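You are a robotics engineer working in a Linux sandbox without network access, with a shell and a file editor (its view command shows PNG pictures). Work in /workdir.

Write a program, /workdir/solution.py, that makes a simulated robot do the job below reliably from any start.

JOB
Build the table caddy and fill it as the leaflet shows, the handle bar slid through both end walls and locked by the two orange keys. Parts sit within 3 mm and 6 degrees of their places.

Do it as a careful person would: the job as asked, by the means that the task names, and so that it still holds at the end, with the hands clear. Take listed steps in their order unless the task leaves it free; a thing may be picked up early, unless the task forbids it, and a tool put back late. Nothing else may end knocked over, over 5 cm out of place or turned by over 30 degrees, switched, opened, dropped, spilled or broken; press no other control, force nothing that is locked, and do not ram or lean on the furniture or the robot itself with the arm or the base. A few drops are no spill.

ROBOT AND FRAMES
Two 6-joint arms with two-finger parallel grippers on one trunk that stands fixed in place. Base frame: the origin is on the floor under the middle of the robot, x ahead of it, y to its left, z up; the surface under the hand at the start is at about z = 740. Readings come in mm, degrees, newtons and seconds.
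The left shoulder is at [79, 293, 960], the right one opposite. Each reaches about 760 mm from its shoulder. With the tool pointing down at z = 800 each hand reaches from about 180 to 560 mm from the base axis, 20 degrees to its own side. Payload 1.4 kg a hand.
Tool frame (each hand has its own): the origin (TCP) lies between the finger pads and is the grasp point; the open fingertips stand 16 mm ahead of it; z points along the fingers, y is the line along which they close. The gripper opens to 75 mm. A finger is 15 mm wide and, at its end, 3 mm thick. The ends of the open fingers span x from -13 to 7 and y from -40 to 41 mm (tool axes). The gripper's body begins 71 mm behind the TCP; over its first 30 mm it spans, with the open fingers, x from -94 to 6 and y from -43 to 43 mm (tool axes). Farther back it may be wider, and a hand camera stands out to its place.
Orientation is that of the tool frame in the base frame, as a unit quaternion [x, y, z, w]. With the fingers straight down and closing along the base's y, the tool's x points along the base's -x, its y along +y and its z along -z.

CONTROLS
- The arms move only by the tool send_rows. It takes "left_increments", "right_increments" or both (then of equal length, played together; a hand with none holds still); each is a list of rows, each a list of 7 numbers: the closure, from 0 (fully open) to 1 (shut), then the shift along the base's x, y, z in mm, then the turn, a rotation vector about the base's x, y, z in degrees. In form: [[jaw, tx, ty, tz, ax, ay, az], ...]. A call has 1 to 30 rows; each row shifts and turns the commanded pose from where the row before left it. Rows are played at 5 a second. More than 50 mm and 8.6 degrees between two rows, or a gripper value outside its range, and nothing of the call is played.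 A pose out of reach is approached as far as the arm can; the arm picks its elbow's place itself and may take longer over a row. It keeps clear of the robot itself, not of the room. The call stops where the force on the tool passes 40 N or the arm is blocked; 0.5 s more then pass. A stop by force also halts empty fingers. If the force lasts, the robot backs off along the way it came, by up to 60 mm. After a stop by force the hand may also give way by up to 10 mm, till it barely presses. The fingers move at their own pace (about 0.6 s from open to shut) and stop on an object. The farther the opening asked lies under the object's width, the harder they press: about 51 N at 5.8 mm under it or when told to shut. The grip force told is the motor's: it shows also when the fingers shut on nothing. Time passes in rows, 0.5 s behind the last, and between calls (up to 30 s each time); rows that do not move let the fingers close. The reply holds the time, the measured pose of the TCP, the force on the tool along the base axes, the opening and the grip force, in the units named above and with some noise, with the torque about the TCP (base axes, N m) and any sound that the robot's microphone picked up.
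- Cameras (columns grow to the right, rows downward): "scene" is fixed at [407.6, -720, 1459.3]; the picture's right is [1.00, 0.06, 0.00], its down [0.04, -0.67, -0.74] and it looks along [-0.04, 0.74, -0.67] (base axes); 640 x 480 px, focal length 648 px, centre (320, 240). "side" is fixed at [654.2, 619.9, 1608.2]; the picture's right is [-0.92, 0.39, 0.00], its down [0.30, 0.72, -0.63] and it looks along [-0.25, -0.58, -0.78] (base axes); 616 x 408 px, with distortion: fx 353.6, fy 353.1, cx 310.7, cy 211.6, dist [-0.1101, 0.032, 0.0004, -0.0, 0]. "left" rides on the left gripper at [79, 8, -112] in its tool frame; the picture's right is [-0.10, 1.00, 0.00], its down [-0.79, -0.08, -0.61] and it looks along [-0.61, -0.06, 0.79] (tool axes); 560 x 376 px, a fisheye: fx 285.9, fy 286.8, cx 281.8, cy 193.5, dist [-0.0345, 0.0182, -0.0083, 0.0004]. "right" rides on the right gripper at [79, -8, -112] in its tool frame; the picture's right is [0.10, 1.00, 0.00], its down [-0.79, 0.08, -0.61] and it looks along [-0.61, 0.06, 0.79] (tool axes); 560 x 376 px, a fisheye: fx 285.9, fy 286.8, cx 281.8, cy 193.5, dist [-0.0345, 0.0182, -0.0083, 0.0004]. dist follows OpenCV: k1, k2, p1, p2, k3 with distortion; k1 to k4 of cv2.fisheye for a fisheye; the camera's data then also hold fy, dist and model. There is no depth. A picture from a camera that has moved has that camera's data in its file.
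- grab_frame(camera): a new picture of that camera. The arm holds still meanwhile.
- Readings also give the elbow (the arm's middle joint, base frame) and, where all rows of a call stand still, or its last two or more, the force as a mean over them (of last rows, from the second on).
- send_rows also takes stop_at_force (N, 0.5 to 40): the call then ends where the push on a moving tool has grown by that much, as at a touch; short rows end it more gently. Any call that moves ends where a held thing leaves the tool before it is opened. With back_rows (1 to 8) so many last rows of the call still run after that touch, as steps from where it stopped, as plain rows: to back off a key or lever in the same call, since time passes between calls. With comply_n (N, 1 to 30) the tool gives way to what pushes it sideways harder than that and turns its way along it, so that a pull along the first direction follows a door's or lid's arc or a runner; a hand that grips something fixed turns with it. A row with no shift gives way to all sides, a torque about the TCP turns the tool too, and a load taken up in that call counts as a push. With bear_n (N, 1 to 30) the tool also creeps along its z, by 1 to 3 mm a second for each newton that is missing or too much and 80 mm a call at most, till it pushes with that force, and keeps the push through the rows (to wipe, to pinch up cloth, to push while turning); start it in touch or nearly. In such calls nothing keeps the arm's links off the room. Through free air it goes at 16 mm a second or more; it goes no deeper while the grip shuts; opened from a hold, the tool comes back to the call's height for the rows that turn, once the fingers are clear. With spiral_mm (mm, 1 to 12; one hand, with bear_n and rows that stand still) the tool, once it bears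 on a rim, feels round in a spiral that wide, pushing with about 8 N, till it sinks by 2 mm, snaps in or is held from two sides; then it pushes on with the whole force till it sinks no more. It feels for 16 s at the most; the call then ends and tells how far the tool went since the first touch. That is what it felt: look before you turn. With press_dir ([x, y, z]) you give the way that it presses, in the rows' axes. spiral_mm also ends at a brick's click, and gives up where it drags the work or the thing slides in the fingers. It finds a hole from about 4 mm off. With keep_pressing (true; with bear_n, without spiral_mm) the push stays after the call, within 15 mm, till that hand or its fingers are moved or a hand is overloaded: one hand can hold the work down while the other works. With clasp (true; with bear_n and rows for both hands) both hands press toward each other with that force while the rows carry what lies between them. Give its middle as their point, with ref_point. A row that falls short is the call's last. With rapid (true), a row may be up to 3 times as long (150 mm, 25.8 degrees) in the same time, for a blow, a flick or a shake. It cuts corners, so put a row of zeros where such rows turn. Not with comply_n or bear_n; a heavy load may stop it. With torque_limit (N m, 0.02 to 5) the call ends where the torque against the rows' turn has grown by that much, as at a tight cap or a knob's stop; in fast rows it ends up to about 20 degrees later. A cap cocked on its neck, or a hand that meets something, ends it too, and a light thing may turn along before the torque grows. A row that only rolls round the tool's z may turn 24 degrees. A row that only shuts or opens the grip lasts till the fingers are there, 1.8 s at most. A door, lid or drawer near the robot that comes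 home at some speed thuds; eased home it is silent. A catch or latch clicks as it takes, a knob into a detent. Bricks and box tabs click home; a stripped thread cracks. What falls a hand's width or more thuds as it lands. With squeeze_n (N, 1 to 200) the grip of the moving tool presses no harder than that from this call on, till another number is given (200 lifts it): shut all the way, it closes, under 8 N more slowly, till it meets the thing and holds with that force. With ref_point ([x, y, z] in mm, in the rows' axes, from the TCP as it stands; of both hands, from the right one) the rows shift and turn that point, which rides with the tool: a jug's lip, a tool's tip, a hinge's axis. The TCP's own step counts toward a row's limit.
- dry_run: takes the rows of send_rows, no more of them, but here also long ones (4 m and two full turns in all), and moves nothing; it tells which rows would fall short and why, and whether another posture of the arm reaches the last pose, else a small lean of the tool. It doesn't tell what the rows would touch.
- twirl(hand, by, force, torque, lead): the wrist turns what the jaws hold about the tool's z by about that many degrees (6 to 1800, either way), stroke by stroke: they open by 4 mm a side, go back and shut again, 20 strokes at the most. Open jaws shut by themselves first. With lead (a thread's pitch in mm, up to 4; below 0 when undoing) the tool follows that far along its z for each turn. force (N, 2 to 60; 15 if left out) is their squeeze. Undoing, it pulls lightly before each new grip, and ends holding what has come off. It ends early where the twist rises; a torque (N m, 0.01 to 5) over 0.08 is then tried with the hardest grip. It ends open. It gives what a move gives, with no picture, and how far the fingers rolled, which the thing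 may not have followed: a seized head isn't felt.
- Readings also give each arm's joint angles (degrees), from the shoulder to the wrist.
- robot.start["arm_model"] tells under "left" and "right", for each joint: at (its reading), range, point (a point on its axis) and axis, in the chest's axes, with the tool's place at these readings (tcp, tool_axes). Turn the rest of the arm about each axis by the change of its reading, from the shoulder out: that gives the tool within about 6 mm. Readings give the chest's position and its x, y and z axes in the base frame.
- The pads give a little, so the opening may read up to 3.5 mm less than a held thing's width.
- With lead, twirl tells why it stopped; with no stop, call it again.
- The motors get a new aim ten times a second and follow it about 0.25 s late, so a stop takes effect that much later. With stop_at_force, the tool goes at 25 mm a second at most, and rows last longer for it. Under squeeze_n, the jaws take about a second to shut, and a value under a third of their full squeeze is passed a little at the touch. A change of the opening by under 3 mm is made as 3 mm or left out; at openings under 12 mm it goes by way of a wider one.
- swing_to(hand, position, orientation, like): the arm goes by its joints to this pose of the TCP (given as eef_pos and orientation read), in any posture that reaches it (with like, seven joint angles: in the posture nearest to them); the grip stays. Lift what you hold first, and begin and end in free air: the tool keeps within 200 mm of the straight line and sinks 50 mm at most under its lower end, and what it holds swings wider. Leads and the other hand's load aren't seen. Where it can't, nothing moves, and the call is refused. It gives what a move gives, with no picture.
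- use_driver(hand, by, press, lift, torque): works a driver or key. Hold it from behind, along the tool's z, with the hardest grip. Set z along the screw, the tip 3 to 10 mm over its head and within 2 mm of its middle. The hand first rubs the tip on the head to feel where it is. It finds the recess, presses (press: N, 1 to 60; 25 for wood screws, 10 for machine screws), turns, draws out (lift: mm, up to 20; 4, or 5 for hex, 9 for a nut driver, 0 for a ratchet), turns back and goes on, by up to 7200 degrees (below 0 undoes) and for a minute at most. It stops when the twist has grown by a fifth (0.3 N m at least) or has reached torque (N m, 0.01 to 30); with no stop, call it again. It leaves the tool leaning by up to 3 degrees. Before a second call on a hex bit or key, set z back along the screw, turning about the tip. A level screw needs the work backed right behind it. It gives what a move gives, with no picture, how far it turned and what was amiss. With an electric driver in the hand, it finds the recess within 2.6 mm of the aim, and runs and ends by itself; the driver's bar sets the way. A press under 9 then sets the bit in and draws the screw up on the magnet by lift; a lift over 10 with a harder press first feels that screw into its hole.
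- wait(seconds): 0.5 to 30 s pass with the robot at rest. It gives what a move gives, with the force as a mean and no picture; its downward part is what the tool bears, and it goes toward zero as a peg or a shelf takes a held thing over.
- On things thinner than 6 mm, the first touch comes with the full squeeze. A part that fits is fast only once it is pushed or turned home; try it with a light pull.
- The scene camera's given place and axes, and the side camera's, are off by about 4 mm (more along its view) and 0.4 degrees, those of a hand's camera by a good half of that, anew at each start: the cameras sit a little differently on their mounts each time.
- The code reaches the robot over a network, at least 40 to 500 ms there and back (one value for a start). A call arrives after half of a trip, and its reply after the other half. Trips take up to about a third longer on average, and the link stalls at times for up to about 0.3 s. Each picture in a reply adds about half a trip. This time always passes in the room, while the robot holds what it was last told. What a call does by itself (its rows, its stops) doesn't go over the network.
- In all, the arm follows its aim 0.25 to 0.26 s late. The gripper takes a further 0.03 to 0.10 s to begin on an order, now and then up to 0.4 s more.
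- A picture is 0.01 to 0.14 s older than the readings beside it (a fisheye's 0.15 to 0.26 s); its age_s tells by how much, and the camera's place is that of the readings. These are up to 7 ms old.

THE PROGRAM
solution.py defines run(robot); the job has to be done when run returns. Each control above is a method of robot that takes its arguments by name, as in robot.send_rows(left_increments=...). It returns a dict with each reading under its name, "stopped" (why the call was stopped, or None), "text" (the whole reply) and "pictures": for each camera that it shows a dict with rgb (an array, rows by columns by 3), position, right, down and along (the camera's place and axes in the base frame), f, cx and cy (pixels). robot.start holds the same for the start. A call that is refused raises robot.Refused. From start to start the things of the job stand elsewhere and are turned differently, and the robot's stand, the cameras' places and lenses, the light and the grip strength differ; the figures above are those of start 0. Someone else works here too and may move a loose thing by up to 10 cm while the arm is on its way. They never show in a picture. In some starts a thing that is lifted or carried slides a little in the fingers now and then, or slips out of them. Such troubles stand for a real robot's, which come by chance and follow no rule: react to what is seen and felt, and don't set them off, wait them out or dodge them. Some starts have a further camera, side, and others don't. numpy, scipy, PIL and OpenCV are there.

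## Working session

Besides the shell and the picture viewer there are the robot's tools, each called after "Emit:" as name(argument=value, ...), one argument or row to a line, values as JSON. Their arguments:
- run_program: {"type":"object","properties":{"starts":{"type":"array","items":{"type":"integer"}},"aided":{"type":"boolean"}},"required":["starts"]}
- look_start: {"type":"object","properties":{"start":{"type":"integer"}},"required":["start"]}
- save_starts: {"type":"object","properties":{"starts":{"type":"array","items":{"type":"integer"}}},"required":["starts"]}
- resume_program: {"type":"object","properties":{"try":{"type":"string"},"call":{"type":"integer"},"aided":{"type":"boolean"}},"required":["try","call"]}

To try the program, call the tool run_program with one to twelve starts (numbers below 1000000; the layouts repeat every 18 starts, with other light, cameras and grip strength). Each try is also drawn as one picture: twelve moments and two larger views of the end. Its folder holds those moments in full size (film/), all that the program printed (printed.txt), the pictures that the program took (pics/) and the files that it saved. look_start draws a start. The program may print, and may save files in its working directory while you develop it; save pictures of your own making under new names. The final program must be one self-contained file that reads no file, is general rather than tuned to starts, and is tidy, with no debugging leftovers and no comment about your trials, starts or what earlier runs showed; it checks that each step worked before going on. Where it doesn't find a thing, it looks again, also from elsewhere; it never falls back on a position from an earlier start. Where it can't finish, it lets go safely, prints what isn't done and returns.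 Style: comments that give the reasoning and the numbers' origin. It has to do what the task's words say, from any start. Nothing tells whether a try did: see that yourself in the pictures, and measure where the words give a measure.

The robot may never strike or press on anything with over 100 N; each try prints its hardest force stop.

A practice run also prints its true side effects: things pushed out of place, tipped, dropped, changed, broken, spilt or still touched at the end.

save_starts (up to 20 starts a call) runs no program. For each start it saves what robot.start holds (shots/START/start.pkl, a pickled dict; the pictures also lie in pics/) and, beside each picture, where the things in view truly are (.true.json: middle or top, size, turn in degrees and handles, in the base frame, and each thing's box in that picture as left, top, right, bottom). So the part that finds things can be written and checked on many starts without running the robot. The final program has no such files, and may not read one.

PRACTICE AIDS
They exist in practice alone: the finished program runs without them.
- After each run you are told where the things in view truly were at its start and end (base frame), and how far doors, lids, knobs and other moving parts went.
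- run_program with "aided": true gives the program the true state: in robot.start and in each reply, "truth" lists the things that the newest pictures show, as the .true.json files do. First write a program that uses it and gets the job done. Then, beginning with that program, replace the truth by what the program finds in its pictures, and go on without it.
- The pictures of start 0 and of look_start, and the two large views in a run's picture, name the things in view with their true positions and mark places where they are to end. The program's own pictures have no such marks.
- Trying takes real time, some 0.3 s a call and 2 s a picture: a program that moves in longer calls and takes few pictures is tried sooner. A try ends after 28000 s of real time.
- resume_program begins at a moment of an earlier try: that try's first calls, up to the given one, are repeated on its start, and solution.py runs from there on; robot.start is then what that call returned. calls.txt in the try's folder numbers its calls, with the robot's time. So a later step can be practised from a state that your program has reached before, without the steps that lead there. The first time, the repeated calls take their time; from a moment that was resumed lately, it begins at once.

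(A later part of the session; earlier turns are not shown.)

```bash
cd /workdir/dev; cat s85_build.py; cat ../tmp/fake.py ../tmp/sum.py
```

```text
from s82_site import *

# ---------------------------------------------------------------- the job's steps

SEATED = np.array([0.3, 0.3, 0.5, 0.7, 0.2, 0.2])    # a sheet's play in the caddy
SLIDING = np.array([1.5, 0.3, 0.3, 0.5, 0.1, 0.1])   # the bar's in its slots
IN_HOLE = np.array([0.3, 0.3, 0.5, 2, 2, 2])         # a key's in the bar


class Slots:
    """The line through the slots of the two end walls, as a host for the bar."""

    def __init__(self, base, ends):
        self.base, self.ends = base, ends

    def pose(self):
        base = self.base.pose()
        slots = sorted((put(inv(base) @ end.pose(), (0, 0, BAR_Z)) for end in self.ends), key=lambda slot: slot[0])
        return base @ pose(np.mean(slots, 0) * (0, 1, 1), turn(np.cross(X, unit(slots[1] - slots[0]))))


class Builder(Planner):
    def pass_gate(self, hand, seat, out, gate, depth=5):
        """Move the load toward its seat past the distance `gate`, at which it may catch on a rim. out: the way back.

        The arm's friction scatters each try by about as much as the fit forgives, so it draws back and tries again."""
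        part = hand.load
        for attempt in range(12):
            aside = self.rng.normal(0, 0.5 * (attempt > 1), 3) * (1 - out ** 2)   # the estimate itself may be a little off
            hand.arrive(seat.tool(part, (gate + 4) * out + aside))
            self.inspect(hand)
            hand.arrive(seat.tool(part, (gate + 4) * out + aside))
            before = seat.offset(part)
            hand.trace([seat.tool(part, far * out + aside) for far in np.linspace(gate + 2, gate - depth, 5)], pressed=True)
            self.disturb()
            self.note("gate", gate, before, seat.offset(part))
            if out[2] > 0 and seat.offset(part)[:3] @ out < gate - depth / 2:   # the table backs the caddy, so the readings tell
                return
            self.base.loosen(flat(2 * abs(out[0]), 0))
            self.inspect(hand)
            self.note("   seen", seat.offset(part))
            if seat.offset(part)[:3] @ out < gate - depth / 2:
                return
        raise Trouble(f"the {part.name} doesn't go in")

    def push_home(self, hand, seat, push=4):
        """Aim below the seat: the arm gives way by a millimetre for each 1.7 N. Gives the height that is left."""
        part = hand.load
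        for deeper in (0, 3, 6):
            hand.glide(seat.tool(part, -(push + deeper) * Z), 4, pressed=True)
            self.disturb()
            if seat.offset(part)[2] > 0.6:
                self.inspect(hand)
            self.note("home", seat.offset(part))
            if seat.offset(part)[2] < 0.8:
                break
        return max(seat.offset(part)[2], 0)

    def check(self, part, seat):
        """Look from both hands whether a part that was let go sits at its place."""
        for hand in self.hands:
            support = self.look(hand).get(part, 1)
            if self.view.shown.get(part, 0) > 40 and not part.round:
                self.refit(self.view, part, support, [free(2, 1.5), free(5, 4)])
        offset = seat.offset(part)
        self.note("checked", part.name, offset)
        if np.linalg.norm(offset[:3]) > 2.2 or np.linalg.norm(offset[3:]) > 4:   # within what the job allows, less the estimate's error
            raise Trouble(f"the {part.name} doesn't sit at its place")

    def fit_sheet(self, part, seat):
        """Tabs may catch on their slots; notches first on the walls' tops, then on the walls' own notches."""
        gates = [8.5] if part in self.walls else [48, 26]
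        hand, seat, out = self.fetch(part, seat)
        self.observe(hand, seat, out, gates[0] + 4)
        if part.entry > gates[0] + 5:
            self.inspect(hand)
        for gate in gates:
            self.pass_gate(hand, seat, out, gate)
        left = self.push_home(hand, seat)   # where a finger was in the way, the sheet drops the rest when it is let go
        self.release(hand, seat.host, seat.local, SEATED + (0, 0, left, 0, left / 3, 0))
        self.check(part, seat)

    def fit_bottle(self, part, seat):
        """A bottle has 4 mm of play in its cell, so it is centred just above the floor. If it were pressed on it, the wrist would skid."""
        hand, seat, out = self.fetch(part, seat)
        self.observe(hand, seat, out, 52)
        self.pass_gate(hand, seat, out, 48)
        hand.arrive(seat.tool(part, 7 * Z))
        self.inspect(hand)
        for height in (1.2, 1.5, 2, 2.5, 3, 3):
            hand.glide(seat.tool(part, height * Z), 2)
            self.note("down", seat.offset(part))
            if np.linalg.norm(seat.offset(part)[:2]) < 0.9:
                break
        self.release(hand, seat.host, seat.local @ pose(seat.offset(part)[:3] * (1, 1, 0)), flat(0.8, 0))
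        self.check(part, seat)

    def fit_bar(self):
        """The bar's tip meets the near wall 148 mm and the far wall 36 mm before home; between, it goes in short stages."""
        part = self.bar
        hand, seat, out = self.fetch(part, Seat(Slots(self.base, self.ends), np.eye(4)))
        for gate, stops in ((148, (135, 105, 75, 48)), (36, (22, 1.5))):
            self.observe(hand, seat, out, gate + 4, (gate - 89) * out)
            self.inspect(hand)
            self.pass_gate(hand, seat, out, gate, 7.5)   # deep, since a wall that is hit leans away by 2 mm
            for far in stops:
                hand.glide(seat.tool(part, far * out), 4, pressed=True)
                self.disturb(flat(2, 1))
                self.inspect(hand)
                self.note("slid", far, seat.offset(part), self.base.pose()[:2, 3])
                if seat.offset(part)[:3] @ out > far + 4:
                    raise Trouble("the handle bar sticks")
        self.release(hand, self.base, inv(self.base.pose()) @ seat.pose() @ pose(seat.offset(part)[:3] * X), SLIDING)
        for hand in self.hands:
            self.look(hand)
        self.note("bar", seat.offset(part), self.spare(1), self.spare(-1))

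    def spare(self, side):
        """The gap between the end wall and a key in the bar's hole; side: which end of the bar, in its own axes."""
        bar = self.bar.pose()
        return KEY_X - 6 - max(side * put(inv(bar) @ end.pose(), (0, 0, BAR_Z))[0] for end in self.ends)

    def fit_key(self, part, side):
        """The end wall stands 10 mm above the bar and close by the hole, so the key passes its top a little farther out."""
        hand, seat, out = self.fetch(part, Seat(self.bar, level(side * KEY_X, 0, 3, 90)))
        self.observe(hand, seat, out, 21)
        self.inspect(hand)
        outward = seat.local[:3, :3].T @ (side * X)
        self.note("spare", self.spare(side), self.spare(-side))
        for height in (32, 22):
            hand.arrive(seat.tool(part, height * Z + max(3.5 - self.spare(side), 0) * outward))
        self.pass_gate(hand, seat, out, 17)
        self.push_home(hand, seat, 2)
        if not any(key.parent is self.bar for key in self.keys):
            for beyond in (0.5, 1.0, 2.0, 3.0):   # on, until the other hole stands clear of its wall; the arm gives way
                if self.spare(-side) < 0.5:
                    self.shift_bar(hand, seat, -side * (max(self.spare(side), 0) + beyond))
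        elif abs(self.off_centre()) > 0.7:   # back to the middle, which sets the walls upright
            self.shift_bar(hand, seat, -self.off_centre() - 0.7 * np.sign(self.off_centre()))
        self.release(hand, seat.host, seat.local, IN_HOLE)
        self.bar.loosen(SLIDING * 0.5)
        self.check(part, seat)

    def off_centre(self):
        """How far the bar is from the caddy's middle, along its own x."""
        return -(inv(self.bar.pose()) @ self.base.pose())[0, 3]

    def shift_bar(self, hand, seat, by):
        """Push the bar along its slots by the key that is in hand."""
        key, bar = hand.load, self.bar
        hand.glide(shifted(seat.tool(key, 0.5 * Z), by * bar.pose()[:3, 0]), 2, pressed=True)
        moved = (inv(bar.pose()) @ key.pose())[0, 3] - seat.local[0, 3]
        bar.attach(self.base, bar.local() @ pose(moved * X), SLIDING)
        self.disturb(flat(1, 0.5))
        self.inspect(hand)
        self.note("pushed", round(by, 1), seat.offset(key), bar.local()[:3, 3], round(self.spare(1), 1), round(self.spare(-1), 1))

    def review(self):
        """Look at the caddy from both hands, each from where the bar's place over the base shows best."""
        upper, lower, bar = self.family(self.bar), [self.base, *self.walls, self.cross], self.bar.pose()
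        first, second, rest = placed(upper), placed(lower), self.bodies(upper + lower)
        self.bar.loosen(SLIDING)
        self.disturb()
        for hand in self.hands:
            def doubt(tool):
                return np.sqrt(bar[:3, 0] @ np.linalg.inv(self.insight(hand, tool, first, second, rest, bar[:3, 3]))[:3, :3] @ bar[:3, 0])

            self.vantage(hand, bar[:3, 3] - 50 * Z, doubt, self.swept(self.partner(hand)))
            self.look(hand)
        self.note("review", round(self.off_centre(), 1), self.bar.doubt(self.base))

    def centre_bar(self):
        """Leaning walls let the locked bar sit up to 3.3 mm off the middle. It is pushed back by a key."""
        key = self.keys[-1]
        for beyond in (0.5, 1.0, 1.5, 2.0):
            self.review()
            if abs(self.off_centre()) < 1.4:
                return
            seat = Seat(self.bar, key.anchor)
            hand = self.grasp(key, seat)
            self.shift_bar(hand, seat, -self.off_centre() - beyond * np.sign(self.off_centre()))
            self.release(hand, seat.host, seat.local, IN_HOLE)
        raise Trouble("the handle bar doesn't stay in the middle")

    def fit(self, part, local):
        if part is self.bar:
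            self.fit_bar()
        elif part in self.keys:
            taken = [np.sign(key.local()[0, 3]) for key in self.keys if key is not part and key.parent is self.bar]
            self.fit_key(part, -taken[0] if taken else max((1, -1), key=self.spare))
        elif part.round:
            self.fit_bottle(part, Seat(self.base, local))
        else:
            self.fit_sheet(part, Seat(self.base, local))

    def persist(self, step, *arguments):
        """Do a step; after trouble, get both hands clear and start it afresh."""
        for tries_left in range(4, -1, -1):
            try:
                return step(*arguments)
            except Trouble as trouble:
                self.note("TROUBLE", trouble)
                if not tries_left:
                    raise
                for hand in self.hands:
                    self.get_clear(hand)

    def build(self):
        self.persist(self.survey)
        self.mark("survey")
        if not any(self.persist(self.place_base) for _ in range(4)):
            raise Trouble("can't bring the base to a good place")
        self.mark("base")
        for part, local in self.steps():
            self.persist(self.fit, part, local)
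            self.mark(part.name)
        self.persist(self.centre_bar)
        self.mark("centred")
        for hand in self.hands:
            self.persist(self.go, hand, REST)
"""kinematic stand-in: runs all planning for a layout without pictures. python tmp/fake.py [-v] starts"""
import sys; sys.path[:0]=['/workdir/dev','/workdir/tmp']
import harness as H
from harness import *
import s50_hand, s60_plan
VERB='-v' in sys.argv
class R:
    class Refused(Exception): pass
class S: rows=0; w=None; step=''; out=[]
def say(*a): S.out.append(' '.join(str(x) for x in a)); (print(S.step,*a,flush=True) if VERB else 0)
def setq(h,q): h.q=np.array(q); h.arm.read(h.q); h.aim=h.chain.place(h.q)[0]
def follow(self,path,rest=1,pressed=False,**k):
    w=S.w; path=np.array(path); S.rows+=len(path)+4
    fine=np.vstack([np.linspace(a,b,3,endpoint=False) for a,b in zip(np.vstack([self.q,path]),path)]+[path[-1:]])
    near=[t for t in w.things if t.known() and t is not self.load and t is not getattr(S,'target',None)]
    c,r=self.balls(fine,hand_balls(self.opening))
    for t in near:
        g=room_around(c[:,:-1],r[:-1],placed([t]),-np.inf).min()
        if g<0.3 and not (pressed and g>-3.5): say('TOUCH',S.step,self.side,t.name,round(g,1),sys._getframe(2).f_code.co_name,sys._getframe(3).f_code.co_name)
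    setq(self,path[-1]); return True
def send(self,aims,**k):
    S.rows+=len(aims)+3
    self.opening=(S.target.width-1 if self.closure==1 else WIDE*(1-self.closure)); return True
Hand.follow=follow; Hand.send=send
class V: shown={}
def look(self,hand): self.view=V; S.rows+=8; return {}
Scout.look=look
_rf=Handler.reach_for
def reach_for(self,hand,part,grip): S.target=part; return _rf(self,hand,part,grip)
Handler.reach_for=reach_for
_wa=Workshop.watch
def watch(self,worker,tools,spot,out,targets):
    _wa(self,worker,tools,spot,out,targets); h=self.partner(worker)
    d=np.linalg.norm(h.camera.pose()[:3,3]-spot); S.views.append('%d%s'%(d,'R' if np.abs(h.q-REST).max()<1 else ''))
Workshop.watch=watch
def note(self,*a):
    if a[0] in('TROUBLE','move base'): say(S.step,*(a if a[0]=='TROUBLE' else (a[0],a[1],np.round(a[4]),round(a[5]))))
    elif VERB and not str(a[0]).startswith('   '): print('     ',*a)
Workshop.note=note
def mark(self,name): S.step='after '+name
Workshop.mark=mark
def make(s,noise=0):
    r=R(); r.start=pickle.load(open('/workdir/shots/%d/start.pkl'%(s%18),'rb')); w=Builder(r); S.w=w; S.rows=0; S.out=[]; S.views=[]; S.step=''
    w.belief.rng=w.rng=np.random.default_rng(s)
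    if s>=18:
        for h in w.hands:
            w.belief.x[h.arm.offsets]=w.rng.normal(0,2.5,6); w.belief.x[h.arm.root.slot]=w.rng.normal(0,1,6)*free(7,.5)
    def survey():
        truth_init(w,s); w.front=195+SH[s%18][0]
        for h in w.hands: setq(h,LOOKOUTS[h.side][-1])
    w.survey=survey
    return w
if __name__=='__main__':
  for s in [int(a) for a in sys.argv[1:] if a[0]!='-']:
    w=make(s); t0=time.time()
    try: w.build(); res='ok'
    except Trouble as e: res='FAILED %s %s'%(S.step,e)
    print('start',s,res,'cpu %.0f robot %.0f'%(time.time()-t0,S.rows/5),'views',' '.join(S.views),flush=True)
    for o in dict.fromkeys(S.out): print('    ',o[:150],flush=True)
"""short summary of run logs: python tmp/sum.py runs/027*"""
import sys,re
for d in sys.argv[1:]:
    L=open(d+'/log.txt').read().split('\n'); print('==',d); gates=0; line=''
    for l in L:
        if ' gate ' in l: gates+=1
        m=re.match(r'\[(\d+) (\d+)s\] CHECKPOINT \d+ (.*)',l)
        if m: line+='%s@%s(%d) '%(m[3][:5],m[1],gates); gates=0
        if re.search('TROUBLE|STOPPED|SLID|review|Error|Trouble|real |sound|hear|reach|refit|move base|pushed|LOST',l): print('  ',l[:150])
        if 'TRUE' in l and 'handle' in l and '; ' in l: last=l
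    print('  ',line)
```

Emit:
run_program(
  starts=[3,6,8,9,10,11],
  aided=true,
)

```text
start 3: the program ran to its end; ended at 1159 s after 700 calls; force stops 0; side effects: none; picture: runs/028_start3/film.png
truly, at the start (base frame, mm): caddy base middle [480.0, 111.0, 746.0], turned -34.0 degrees; side wall middle [525.0, 300.0, 778.0], turned -90.0 degrees; side wall middle [615.0, 300.0, 778.0], turned -90.0 degrees; tabbed divider middle [570.0, 300.0, 778.0], turned -90.0 degrees; cross divider middle [525.0, -105.0, 770.0], turned -90.0 degrees; end wall middle [570.0, -105.0, 815.0], turned -90.0 degrees; end wall middle [615.0, -105.0, 815.0], turned -90.0 degrees; handle bar middle [425.0, -80.0, 758.0], turned -90.0 degrees; orange key middle [463.0, -245.0, 770.0], turned -90.0 degrees; orange key middle [507.0, -245.0, 770.0], turned -90.0 degrees; salt shaker middle [653.0, 84.0, 780.0], turned 158.0 degrees; pepper shaker middle [417.0, 509.0, 780.0], turned 44.0 degrees; sauce bottle middle [628.0, 473.0, 791.0], turned -154.0 degrees; mustard bottle middle [433.0, 304.0, 791.0], turned -62.0 degrees; red letter v middle [465.0, -490.0, 783.0], turned -90.0 degrees; red letter s middle [465.0, -550.0, 783.0], turned -90.0 degrees
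truly, at the end (base frame, mm): caddy base middle [377.0, 99.0, 746.0], turned -60.0 degrees; side wall middle [426.0, 127.0, 772.0], turned -60.0 degrees; side wall middle [329.0, 72.0, 772.0], turned -60.0 degrees; tabbed divider middle [377.0, 99.0, 772.0], turned -60.0 degrees; cross divider middle [377.0, 100.0, 776.0], turned -150.0 degrees; end wall middle [405.0, 51.0, 821.0], turned -150.0 degrees; end wall middle [349.0, 148.0, 821.0], turned -150.0 degrees; handle bar middle [376.0, 100.0, 877.0], turned -60.0 degrees; orange key middle [408.0, 46.0, 886.0], turned -150.0 degrees; orange key middle [345.0, 155.0, 886.0], turned 30.0 degrees; salt shaker middle [339.0, 109.0, 792.0], turned 68.0 degrees; pepper shaker middle [366.0, 61.0, 792.0], turned -1.0 degrees; sauce bottle middle [390.0, 138.0, 803.0], turned -140.0 degrees; mustard bottle middle [417.0, 89.0, 803.0], turned -91.0 degrees; red letter v middle [465.0, -490.0, 783.0], turned -90.0 degrees

start 6: the program ran to its end; ended at 1368 s after 823 calls; force stops 0; side effects: cd key1 is still touched; picture: runs/028_start6/film.png
truly, at the start (base frame, mm): caddy base middle [347.0, -86.0, 746.0], turned 24.0 degrees; side wall middle [475.0, 150.0, 778.0], turned -90.0 degrees; side wall middle [565.0, 150.0, 778.0], turned -90.0 degrees; tabbed divider middle [520.0, 150.0, 778.0], turned -90.0 degrees; cross divider middle [475.0, -255.0, 770.0], turned -90.0 degrees; end wall middle [520.0, -255.0, 815.0], turned -90.0 degrees; end wall middle [565.0, -255.0, 815.0], turned -90.0 degrees; handle bar middle [375.0, -230.0, 758.0], turned -90.0 degrees; orange key middle [413.0, -395.0, 770.0], turned -90.0 degrees; orange key middle [457.0, -395.0, 770.0],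 turned -90.0 degrees; salt shaker middle [371.0, 67.0, 780.0], turned 128.0 degrees; pepper shaker middle [361.0, 362.0, 780.0], turned -102.0 degrees; sauce bottle middle [297.0, 112.0, 791.0], turned 7.0 degrees; mustard bottle middle [519.0, 315.0, 791.0], turned 80.0 degrees; leaflet middle [748.0, -121.0, 873.0], turned -76.0 degrees
truly, at the end (base frame, mm): caddy base middle [327.0, -33.0, 746.0], turned -14.0 degrees; side wall middle [313.0, -88.0, 772.0], turned -14.0 degrees; side wall middle [341.0, 21.0, 772.0], turned 166.0 degrees; tabbed divider middle [327.0, -33.0, 772.0], turned -14.0 degrees; cross divider middle [327.0, -33.0, 776.0], turned -104.0 degrees; end wall middle [273.0, -20.0, 821.0], turned -104.0 degrees; end wall middle [381.0, -47.0, 821.0], turned -104.0 degrees; handle bar middle [325.0, -33.0, 877.0], turned 165.0 degrees; orange key middle [385.0, -49.0, 886.0], turned 76.0 degrees; orange key middle [271.0, -25.0, 928.0], turned 72.0 degrees; salt shaker middle [363.0, -14.0, 792.0], turned -21.0 degrees; pepper shaker middle [307.0, 0.0, 792.0], turned -131.0 degrees; sauce bottle middle [347.0, -67.0, 803.0], turned 23.0 degrees; mustard bottle middle [294.0, -54.0, 803.0], turned 36.0 degrees; leaflet middle [748.0, -121.0, 873.0], turned -76.0 degrees

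start 8: the program ran to its end; ended at 1180 s after 604 calls; force stops 0; side effects: none; picture: runs/028_start8/film.png
truly, at the start (base frame, mm): caddy base middle [330.0, 71.0, 746.0], turned 79.0 degrees; side wall middle [425.0, 300.0, 778.0], turned -90.0 degrees; side wall middle [515.0, 300.0, 778.0], turned -90.0 degrees; tabbed divider middle [470.0, 300.0, 778.0], turned -90.0 degrees; cross divider middle [425.0, -105.0, 770.0], turned -90.0 degrees; end wall middle [470.0, -105.0, 815.0], turned -90.0 degrees; end wall middle [515.0, -105.0, 815.0], turned -90.0 degrees; handle bar middle [325.0, -80.0, 758.0], turned -90.0 degrees; orange key middle [363.0, -245.0, 770.0], turned -90.0 degrees; orange key middle [407.0, -245.0, 770.0], turned -90.0 degrees; salt shaker middle [267.0, 507.0, 780.0], turned -7.0 degrees; pepper shaker middle [284.0, 322.0, 780.0], turned 141.0 degrees; sauce bottle middle [578.0, 211.0, 791.0], turned -166.0 degrees; mustard bottle middle [408.0, 428.0, 791.0], turned 128.0 degrees; red letter v middle [365.0, -490.0, 783.0], turned -90.0 degrees
truly, at the end (base frame, mm): caddy base middle [279.0, 109.0, 746.0], turned 165.0 degrees; side wall middle [264.0, 55.0, 772.0], turned 164.0 degrees; side wall middle [294.0, 163.0, 772.0], turned 164.0 degrees; tabbed divider middle [279.0, 109.0, 772.0], turned 164.0 degrees; cross divider middle [279.0, 109.0, 776.0], turned -105.0 degrees; end wall middle [333.0, 94.0, 821.0], turned -105.0 degrees; end wall middle [225.0, 124.0, 821.0], turned -106.0 degrees; handle bar middle [279.0, 109.0, 877.0], turned -16.0 degrees; orange key middle [339.0, 92.0, 886.0], turned -106.0 degrees; orange key middle [219.0, 126.0, 886.0], turned -106.0 degrees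; salt shaker middle [244.0, 90.0, 792.0], turned -127.0 degrees; pepper shaker middle [300.0, 75.0, 792.0], turned 126.0 degrees; sauce bottle middle [259.0, 143.0, 803.0], turned 104.0 degrees; mustard bottle middle [314.0, 128.0, 803.0], turned 68.0 degrees; red letter v middle [365.0, -490.0, 783.0], turned -90.0 degrees; red letter i middle [425.0, -490.0, 783.0], turned -90.0 degrees

start 9: the program ran to its end; ended at 1120 s after 651 calls; force stops 0; side effects: none; picture: runs/028_start9/film.png
truly, at the start (base frame, mm): caddy base middle [610.0, 126.0, 746.0], turned 176.0 degrees; side wall middle [475.0, 300.0, 778.0], turned -90.0 degrees; side wall middle [565.0, 300.0, 778.0], turned -90.0 degrees; tabbed divider middle [520.0, 300.0, 778.0], turned -90.0 degrees; cross divider middle [475.0, -105.0, 770.0], turned -90.0 degrees; end wall middle [520.0, -105.0, 815.0], turned -90.0 degrees; end wall middle [565.0, -105.0, 815.0], turned -90.0 degrees; handle bar middle [375.0, -80.0, 758.0], turned -90.0 degrees; orange key middle [413.0, -245.0, 770.0], turned -90.0 degrees; orange key middle [457.0, -245.0, 770.0], turned -90.0 degrees; salt shaker middle [379.0, 106.0, 780.0], turned -147.0 degrees; pepper shaker middle [418.0, 403.0, 780.0], turned 128.0 degrees; sauce bottle middle [601.0, 472.0, 791.0], turned -4.0 degrees; mustard bottle middle [375.0, 263.0, 791.0], turned 79.0 degrees; red letter v middle [415.0, -490.0, 783.0], turned -90.0 degrees; red letter s middle [415.0, -550.0, 783.0], turned -90.0 degrees
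truly, at the end (base frame, mm): caddy base middle [330.0, 114.0, 746.0], turned 165.0 degrees; side wall middle [344.0, 168.0, 772.0], turned 165.0 degrees; side wall middle [316.0, 60.0, 772.0], turned 165.0 degrees; tabbed divider middle [330.0, 114.0, 772.0], turned 165.0 degrees; cross divider middle [330.0, 114.0, 776.0], turned -105.0 degrees; end wall middle [276.0, 128.0, 821.0], turned -105.0 degrees; end wall middle [384.0, 100.0, 821.0], turned -105.0 degrees; handle bar middle [330.0, 114.0, 877.0], turned -15.0 degrees; orange key middle [270.0, 131.0, 886.0], turned -104.0 degrees; orange key middle [391.0, 98.0, 886.0], turned 75.0 degrees; salt shaker middle [364.0, 133.0, 792.0], turned -162.0 degrees; pepper shaker middle [310.0, 147.0, 792.0], turned 23.0 degrees; sauce bottle middle [352.0, 80.0, 803.0], turned -109.0 degrees; mustard bottle middle [296.0, 94.0, 803.0], turned 19.0 degrees; red letter v middle [415.0, -490.0, 783.0], turned -90.0 degrees; red letter i middle [475.0, -490.0, 783.0], turned -90.0 degrees

start 10: the program ran to its end; ended at 533 s after 335 calls; force stops 0; side effects: none; picture: runs/028_start10/film.png
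truly, at the start (base frame, mm): caddy base middle [297.0, 120.0, 746.0], turned 24.0 degrees; side wall middle [425.0, 300.0, 778.0], turned -90.0 degrees; side wall middle [515.0, 300.0, 778.0], turned -90.0 degrees; tabbed divider middle [470.0, 300.0, 778.0], turned -90.0 degrees; cross divider middle [425.0, -105.0, 770.0], turned -90.0 degrees; end wall middle [470.0, -105.0, 815.0], turned -90.0 degrees; end wall middle [515.0, -105.0, 815.0], turned -90.0 degrees; handle bar middle [325.0, -80.0, 758.0], turned -90.0 degrees; orange key middle [363.0, -245.0, 770.0], turned -90.0 degrees; orange key middle [407.0, -245.0, 770.0], turned -90.0 degrees; salt shaker middle [493.0, 164.0, 780.0], turned -96.0 degrees; pepper shaker middle [269.0, 263.0, 780.0], turned 23.0 degrees; sauce bottle middle [441.0, 68.0, 791.0], turned -76.0 degrees; mustard bottle middle [350.0, 343.0, 791.0], turned 119.0 degrees; red letter v middle [365.0, -490.0, 783.0], turned -90.0 degrees; red letter i middle [425.0, -490.0, 783.0], turned -90.0 degrees
truly, at the end (base frame, mm): caddy base middle [296.0, 120.0, 746.0], turned 23.0 degrees; side wall middle [274.0, 172.0, 772.0], turned 23.0 degrees; side wall middle [319.0, 69.0, 772.0], turned 23.0 degrees; tabbed divider middle [296.0, 120.0, 772.0], turned 23.0 degrees; cross divider middle [296.0, 120.0, 776.0], turned -67.0 degrees; end wall middle [385.0, -95.0, 763.0], turned -89.0 degrees; end wall middle [515.0, -105.0, 815.0], turned -90.0 degrees; handle bar middle [325.0, -80.0, 758.0], turned -90.0 degrees; orange key middle [363.0, -245.0, 770.0], turned -90.0 degrees; orange key middle [407.0, -245.0, 770.0], turned -90.0 degrees; salt shaker middle [311.0, 157.0, 792.0], turned -102.0 degrees; pepper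 shaker middle [260.0, 135.0, 792.0], turned 61.0 degrees; sauce bottle middle [334.0, 104.0, 803.0], turned -98.0 degrees; mustard bottle middle [282.0, 82.0, 803.0], turned -8.0 degrees

start 11: the program ran to its end; ended at 1244 s after 691 calls; force stops 0; side effects: none; picture: runs/028_start11/film.png
truly, at the start (base frame, mm): caddy base middle [536.0, 42.0, 746.0], turned -117.0 degrees; side wall middle [475.0, 250.0, 778.0], turned -90.0 degrees; side wall middle [565.0, 250.0, 778.0], turned -90.0 degrees; tabbed divider middle [520.0, 250.0, 778.0], turned -90.0 degrees; cross divider middle [475.0, -155.0, 770.0], turned -90.0 degrees; end wall middle [520.0, -155.0, 815.0], turned -90.0 degrees; end wall middle [565.0, -155.0, 815.0], turned -90.0 degrees; handle bar middle [375.0, -130.0, 758.0], turned -90.0 degrees; orange key middle [413.0, -295.0, 770.0], turned -90.0 degrees; orange key middle [457.0, -295.0, 770.0], turned -90.0 degrees; salt shaker middle [619.0, 349.0, 780.0], turned -76.0 degrees; pepper shaker middle [331.0, 7.0, 780.0], turned 62.0 degrees; sauce bottle middle [373.0, 208.0, 791.0], turned 72.0 degrees; mustard bottle middle [590.0, 423.0, 791.0], turned 29.0 degrees; red letter v middle [415.0, -540.0, 783.0], turned -90.0 degrees; red letter s middle [415.0, -600.0, 783.0], turned -90.0 degrees
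truly, at the end (base frame, mm): caddy base middle [456.0, 44.0, 746.0], turned -76.0 degrees; side wall middle [510.0, 58.0, 772.0], turned -76.0 degrees; side wall middle [402.0, 30.0, 772.0], turned 104.0 degrees; tabbed divider middle [456.0, 44.0, 772.0], turned -76.0 degrees; cross divider middle [456.0, 44.0, 776.0], turned -166.0 degrees; end wall middle [442.0, 98.0, 821.0], turned -166.0 degrees; end wall middle [470.0, -10.0, 821.0], turned -166.0 degrees; handle bar middle [456.0, 43.0, 877.0], turned -76.0 degrees; orange key middle [471.0, -18.0, 886.0], turned 14.0 degrees; orange key middle [441.0, 104.0, 886.0], turned 14.0 degrees; salt shaker middle [490.0, 24.0, 792.0], turned -105.0 degrees; pepper shaker middle [476.0, 78.0, 792.0], turned 46.0 degrees; sauce bottle middle [437.0, 10.0, 803.0], turned 26.0 degrees; mustard bottle middle [423.0, 63.0, 803.0], turned -16.0 degrees; red letter v middle [415.0, -540.0, 783.0], turned -90.0 degrees
```

```bash
cd /workdir; python tmp/sum.py runs/028*
```

```text
== runs/028_start10
   [75 129s]    SLID [-0.12  0.12  2.46  0.07  0.69  0.11]
   [226 360s]    SLID [ 0.4  -0.08  2.35 -0.03  0.16 -0.  ]
   [261 412s]    refit sauce bottle 0.35 0.37
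   [261 412s]    refit sauce bottle 0.35 0.39
   [299 475s]    SLID [-1.55  0.16 -0.33  0.42 -0.17 -0.  ]
   [327 521s] STOPPED stopped in row 5 (right hand): the held thing left the tool; the commanded pose is now the measured one
   [327 521s] TROUBLE the end wall slipped out of the fingers F [0.8, 1.2, -0.5]
   [329 526s] TROUBLE the end wall slipped out of the fingers F [-0.9, -0.3, 0.7]
   [331 528s] TROUBLE the end wall slipped out of the fingers F [1.5, 2.5, 1.1]
   [333 530s] TROUBLE the end wall slipped out of the fingers F [1.7, 3.0, 1.1]
   [335 533s] TROUBLE the end wall slipped out of the fingers F [1.9, 2.0, 0.3]
       raise Trouble(f"the {self.load.name} slipped out of the fingers")
   s50_hand.Trouble: the end wall slipped out of the fingers
   [335 533s] real 606 s
   surve@20(0) base@20(0) side @56(1) tabbe@88(1) side @128(1) cross@172(2) salt @206(1) peppe@243(1) sauce@281(1) musta@315(1) failu@335(0) 
== runs/028_start11
   [20 30s] move base left [26.  68.7  9.5] [1. 0. 0.] [453.  38.] 104.99999999999999 18
   [174 310s]    SLID [ 0.1   0.13 -2.01 -0.01  0.3   0.07]
   [297 523s]    refit pepper shaker 0.37 0.31
   [297 523s]    refit pepper shaker 0.37 0.35
   [340 604s]    refit sauce bottle 0.48 0.5
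   [340 604s]    refit sauce bottle 0.48 0.5
   [492 888s] TROUBLE the right hand ran into something F [-3.1, 0.0, -1.1]
   [607 1062s] pushed -6.3 [-0.1   0.45  0.36  0.17  0.18 -0.25] [ -0.53  -0.41 124.69] 3.0 -1.6
   [612 1069s] pushed -4.0 [-0.38  0.44  0.63 -0.31  0.2  -0.14] [  2.19  -0.36 124.69] 0.7 1.1
   [651 1141s] TROUBLE the right hand ran into something F [2.3, 3.4, 4.3]
   [676 1178s] pushed 2.9 [ 0.17 -0.22  1.94  0.02  0.1  -0.15] [ -0.83  -0.23 124.7 ] 2.7 0.2
   [689 1234s] review 1.3 [0.17 0.21 0.11 0.44 0.08 0.11]
   [691 1244s] real 1707 s
   surve@20(0) base@40(0) side @122(5) tabbe@151(1) side @197(2) cross@237(2) salt @277(1) peppe@315(1) sauce@350(1) musta@383(1) end w@429(2) end w@472(2) handl@565(2) key@619(2) key@683(1) centr@689(0) 
== runs/028_start3
   [20 28s] move base left [-26.  -68.7   9.5] [-1.  0.  0.] [376.5  92. ] -59.99999999999999 23
   [113 203s]    refit side wall 0.46 0.46
   [113 203s]    refit side wall 0.46 0.46
   [256 450s]    refit sauce bottle 0.45 0.51
   [256 450s]    refit sauce bottle 0.45 0.49
   [258 453s]    SLID [-2.84  0.06  0.82 -0.08 -1.33 -0.03]
   [290 516s]    refit mustard bottle 0.33 0.42
   [290 516s]    refit mustard bottle 0.33 0.3
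   [309 542s] TROUBLE the mustard bottle doesn't sit at its place
   [327 573s]    refit mustard bottle 0.33 0.35
   [327 573s]    refit mustard bottle 0.33 0.35
   [412 728s]    SLID [ 1.28 -0.01 -3.35 -0.02 -0.27  0.01]
   [476 824s] TROUBLE the handle bar sticks
   [593 991s] pushed -5.8 [ 0.11 -0.21  1.8  -0.1   0.08 -0.37] [ -0.92   0.45 124.34] 1.7 -0.5
   [598 998s] pushed -2.7 [-0.11 -0.23  1.46  0.02 -0.02 -0.27] [ -2.39   0.63 124.29] 0.4 0.9
   [685 1124s] pushed 3.4 [ 0.28  0.45  0.42  0.   -0.02  0.03] [  0.14   0.28 124.37] 2.3 0.9
   [698 1148s] review -0.9 [0.14 0.19 0.12 0.34 0.08 0.11]
   [700 1159s] real 1605 s
   surve@20(0) base@38(0) side @72(1) tabbe@98(1) side @127(1) cross@165(2) salt @204(1) peppe@241(1) sauce@274(1) musta@346(2) end w@391(2) end w@436(2) handl@560(4) key@605(1) key@692(4) centr@698(0) 
== runs/028_start6
   [20 27s] move base right [-30.   68.7   9.5] [1. 0. 0.] [337.5 -34. ] -180.0 12
   [55 110s] move base right [-30.   68.7   9.5] [1. 0. 0.] [319.5 -34. ] 165.00000000000003 7
   [317 568s]    SLID [-1.54 -0.23 -0.23  0.4   0.24 -0.01]
   [355 634s]    SLID [-2.45 -0.14 -1.5   0.06 -0.72  0.02]
   [373 659s] TROUBLE the sauce bottle doesn't sit at its place
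   [392 690s]    refit sauce bottle 0.41 0.43
   [392 690s]    refit sauce bottle 0.41 0.51
   [413 718s] TROUBLE the sauce bottle doesn't sit at its place
   [451 778s] TROUBLE the sauce bottle doesn't sit at its place
   [483 828s] TROUBLE the sauce bottle doesn't sit at its place
   [666 1144s] TROUBLE the right hand ran into something F [4.2, 3.1, 0.4]
   [790 1314s] pushed 6.2 [-0.25  0.27 -0.51 -0.41 -0.34  0.53] [ -1.59   0.21 124.54] -1.9 4.6
   [795 1320s] pushed 5.6 [-0.36  0.46  1.   -0.16 -0.38  0.31] [  2.74   0.33 124.5 ] 2.1 0.6
   [815 1359s] right hand out of reach, approached as far as the arm can row 27 (row 27: the arm would meet the other arm; short by 4.0 mm and 1.0 degree
   [815 1359s] TROUBLE the right hand was stopped on its way F [-2.3, -2.9, 0.0]
   [817 1362s] right hand out of reach, approached as far as the arm can row 2 (row 2: the arm would meet the other arm; short by 4.0 mm and 2.0 degrees)
   [817 1362s] TROUBLE the right hand was stopped on its way F [-1.5, -1.7, 0.0]
   [819 1364s] right hand out of reach, approached as far as the arm can row 1 (row 1: the arm would meet the other arm; short by 3.0 mm and 1.0 degrees)
   [819 1364s] TROUBLE the right hand was stopped on its way F [-1.3, -1.1, -0.8]
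   [821 1366s] right hand out of reach, approached as far as the arm can row 1 (row 1: the arm would meet the other arm; short by 3.0 mm and 1.0 degrees)
   [821 1366s] TROUBLE the right hand was stopped on its way F [-1.7, -2.1, -1.5]
   [823 1368s] right hand out of reach, approached as far as the arm can row 1 (row 1: the arm would meet the other arm; short by 4.0 mm and 1.0 degrees)
   [823 1368s] TROUBLE the right hand was stopped on its way F [-1.2, -1.8, 0.0]
       raise Trouble(f"the {self.side} hand was stopped on its way")
   s50_hand.Trouble: the right hand was stopped on its way
   [823 1368s] real 1708 s
   surve@20(0) base@74(0) side @108(1) tabbe@177(3) side @223(2) cross@258(2) salt @298(1) peppe@338(1) sauce@523(5) musta@562(1) end w@600(2) end w@639(2) handl@742(2) key@802(2) failu@823(0) 
== runs/028_start8
   [20 32s] move base left [ 30.  -68.7   9.5] [-1.  0.  0.] [280.5 110. ] -14.999999999999998 28
   [321 633s]    refit mustard bottle 0.44 0.37
   [321 633s]    refit mustard bottle 0.44 0.44
   [328 645s]    refit mustard bottle 0.35 0.35
   [328 645s]    refit mustard bottle 0.35 0.37
   [543 1053s] pushed -4.5 [-0.09 -0.42  3.72  0.05  0.41 -0.13] [ -1.99  -0.5  124.73] 0.7 0.7
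   [589 1142s] pushed 2.9 [-1.21 -0.1   4.81  0.24  0.13  0.54] [ -0.15  -0.04 124.81] 1.8 1.3
   [602 1170s] review 0.2 [0.14 0.21 0.1  0.39 0.06 0.11]
   [604 1180s] real 1526 s
   surve@20(0) base@39(0) side @71(1) tabbe@122(2) side @155(1) cross@194(2) salt @231(1) peppe@269(1) sauce@305(1) musta@338(1) end w@386(2) end w@427(2) handl@509(2) key@550(1) key@596(1) centr@602(0) 
== runs/028_start9
   [20 28s] move base left [-21.   -68.7    8.16] [ 0.87 -0.   -0.5 ] [325.5 110. ] 165.0 43
   [273 511s]    refit sauce bottle 0.43 0.72
   [275 513s]    SLID [ 3.22  0.46  0.33  0.41 -6.21  0.05]
   [287 531s] TROUBLE the sauce bottle doesn't sit at its place
   [370 674s]    SLID [ 0.45 -0.07 -1.71 -0.02 -0.06  0.04]
   [558 972s] pushed -3.7 [-0.02 -0.2   0.56  0.02  0.08  0.14] [  1.59  -0.38 124.62] 1.3 1.6
   [636 1082s] pushed 2.1 [ 0.95 -0.04  1.82 -0.3   0.27  0.69] [  0.25  -0.62 124.75] 1.3 1.8
   [649 1109s] review -0.3 [0.14 0.19 0.09 0.33 0.06 0.1 ]
   [651 1120s] real 1488 s
   surve@20(0) base@55(0) side @81(1) tabbe@115(1) side @147(1) cross@184(2) salt @219(1) peppe@251(1) sauce@322(2) musta@353(1) end w@391(2) end w@435(2) handl@519(2) key@565(1) key@643(4) centr@649(0) 
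```

View /workdir/runs/028_start10/film.png

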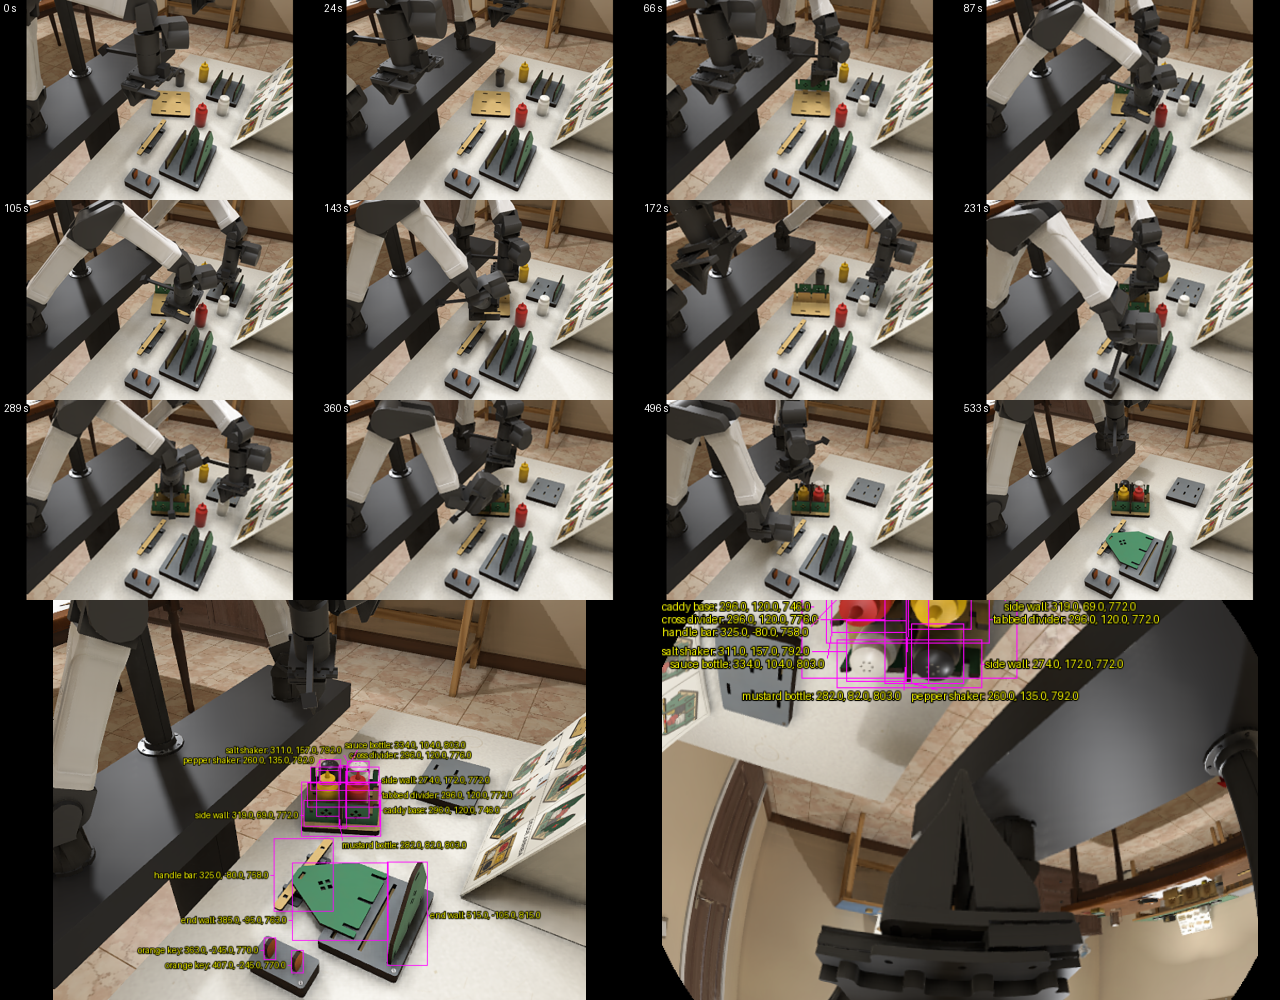

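```bash
cd /workdir; ls runs/028_start10 runs/028_start10/film; tail -32 runs/028_start10/log.txt | cut -c1-220; sed -n '314,330p' runs/028_start10/calls.txt | cut -c1-250
```

```text
runs/028_start10:
calls.txt
ck
film
film.png
log.txt
moves.txt
ov
pics
printed.txt
solution.py

runs/028_start10/film:
00_0s.png
01_24s.png
02_66s.png
03_87s.png
04_105s.png
05_143s.png
06_172s.png
07_231s.png
08_289s.png
09_360s.png
10_496s.png
11_533s.png
         ~~~~^^^^^^^^^^^^^^
  File "solution.py", line 5, in run
    Builder(robot).build()
    ~~~~~~~~~~~~~~~~~~~~^^
  File "/workdir/dev/s85_build.py", line 215, in build
    self.persist(self.fit, part, local)
    ~~~~~~~~~~~~^^^^^^^^^^^^^^^^^^^^^^^
  File "/workdir/dev/s85_build.py", line 200, in persist
    return step(*arguments)
  File "/workdir/dev/s85_build.py", line 194, in fit
    self.fit_sheet(part, Seat(self.base, local))
    ~~~~~~~~~~~~~~^^^^^^^^^^^^^^^^^^^^^^^^^^^^^^
  File "/workdir/dev/s85_build.py", line 73, in fit_sheet
    hand, seat, out = self.fetch(part, seat)
                      ~~~~~~~~~~^^^^^^^^^^^^
  File "/workdir/dev/s80_hold.py", line 143, in fetch
    self.go(hand, hand.solve(seat.tool(part, (part.entry + 12) * out)))
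    ~~~~~~~^^^^^^^^^^^^^^^^^^^^^^^^^^^^^^^^^^^^^^^^^^^^^^^^^^^^^^^^^^^^
  File "/workdir/dev/s70_shop.py", line 122, in go
    return hand.travel(way)
           ~~~~~~~~~~~^^^^^
  File "/workdir/dev/s50_hand.py", line 132, in travel
    if not self.follow(path):
           ~~~~~~~~~~~^^^^^^
  File "/workdir/dev/s50_hand.py", line 84, in follow
    ran = self.send(poses[1:], **options)
  File "/workdir/dev/s50_hand.py", line 68, in send
    raise Trouble(f"the {self.load.name} slipped out of the fingers")
s50_hand.Trouble: the end wall slipped out of the fingers

[335 533s] CHECKPOINT 335 failure
[335 533s] real 606 s
314 494.4 s wait
315 494.4 s grab_frame
316 496.4 s send_rows
317 502.7 s send_rows
318 503.8 s wait
319 503.9 s grab_frame
320 505.9 s send_rows
321 508.3 s send_rows
322 509.4 s wait
323 509.4 s grab_frame
324 511.6 s send_rows
325 514.0 s send_rows
326 518.8 s send_rows
327 520.9 s send_rows
328 521.9 s send_rows
329 525.8 s send_rows
330 526.8 s send_rows
```

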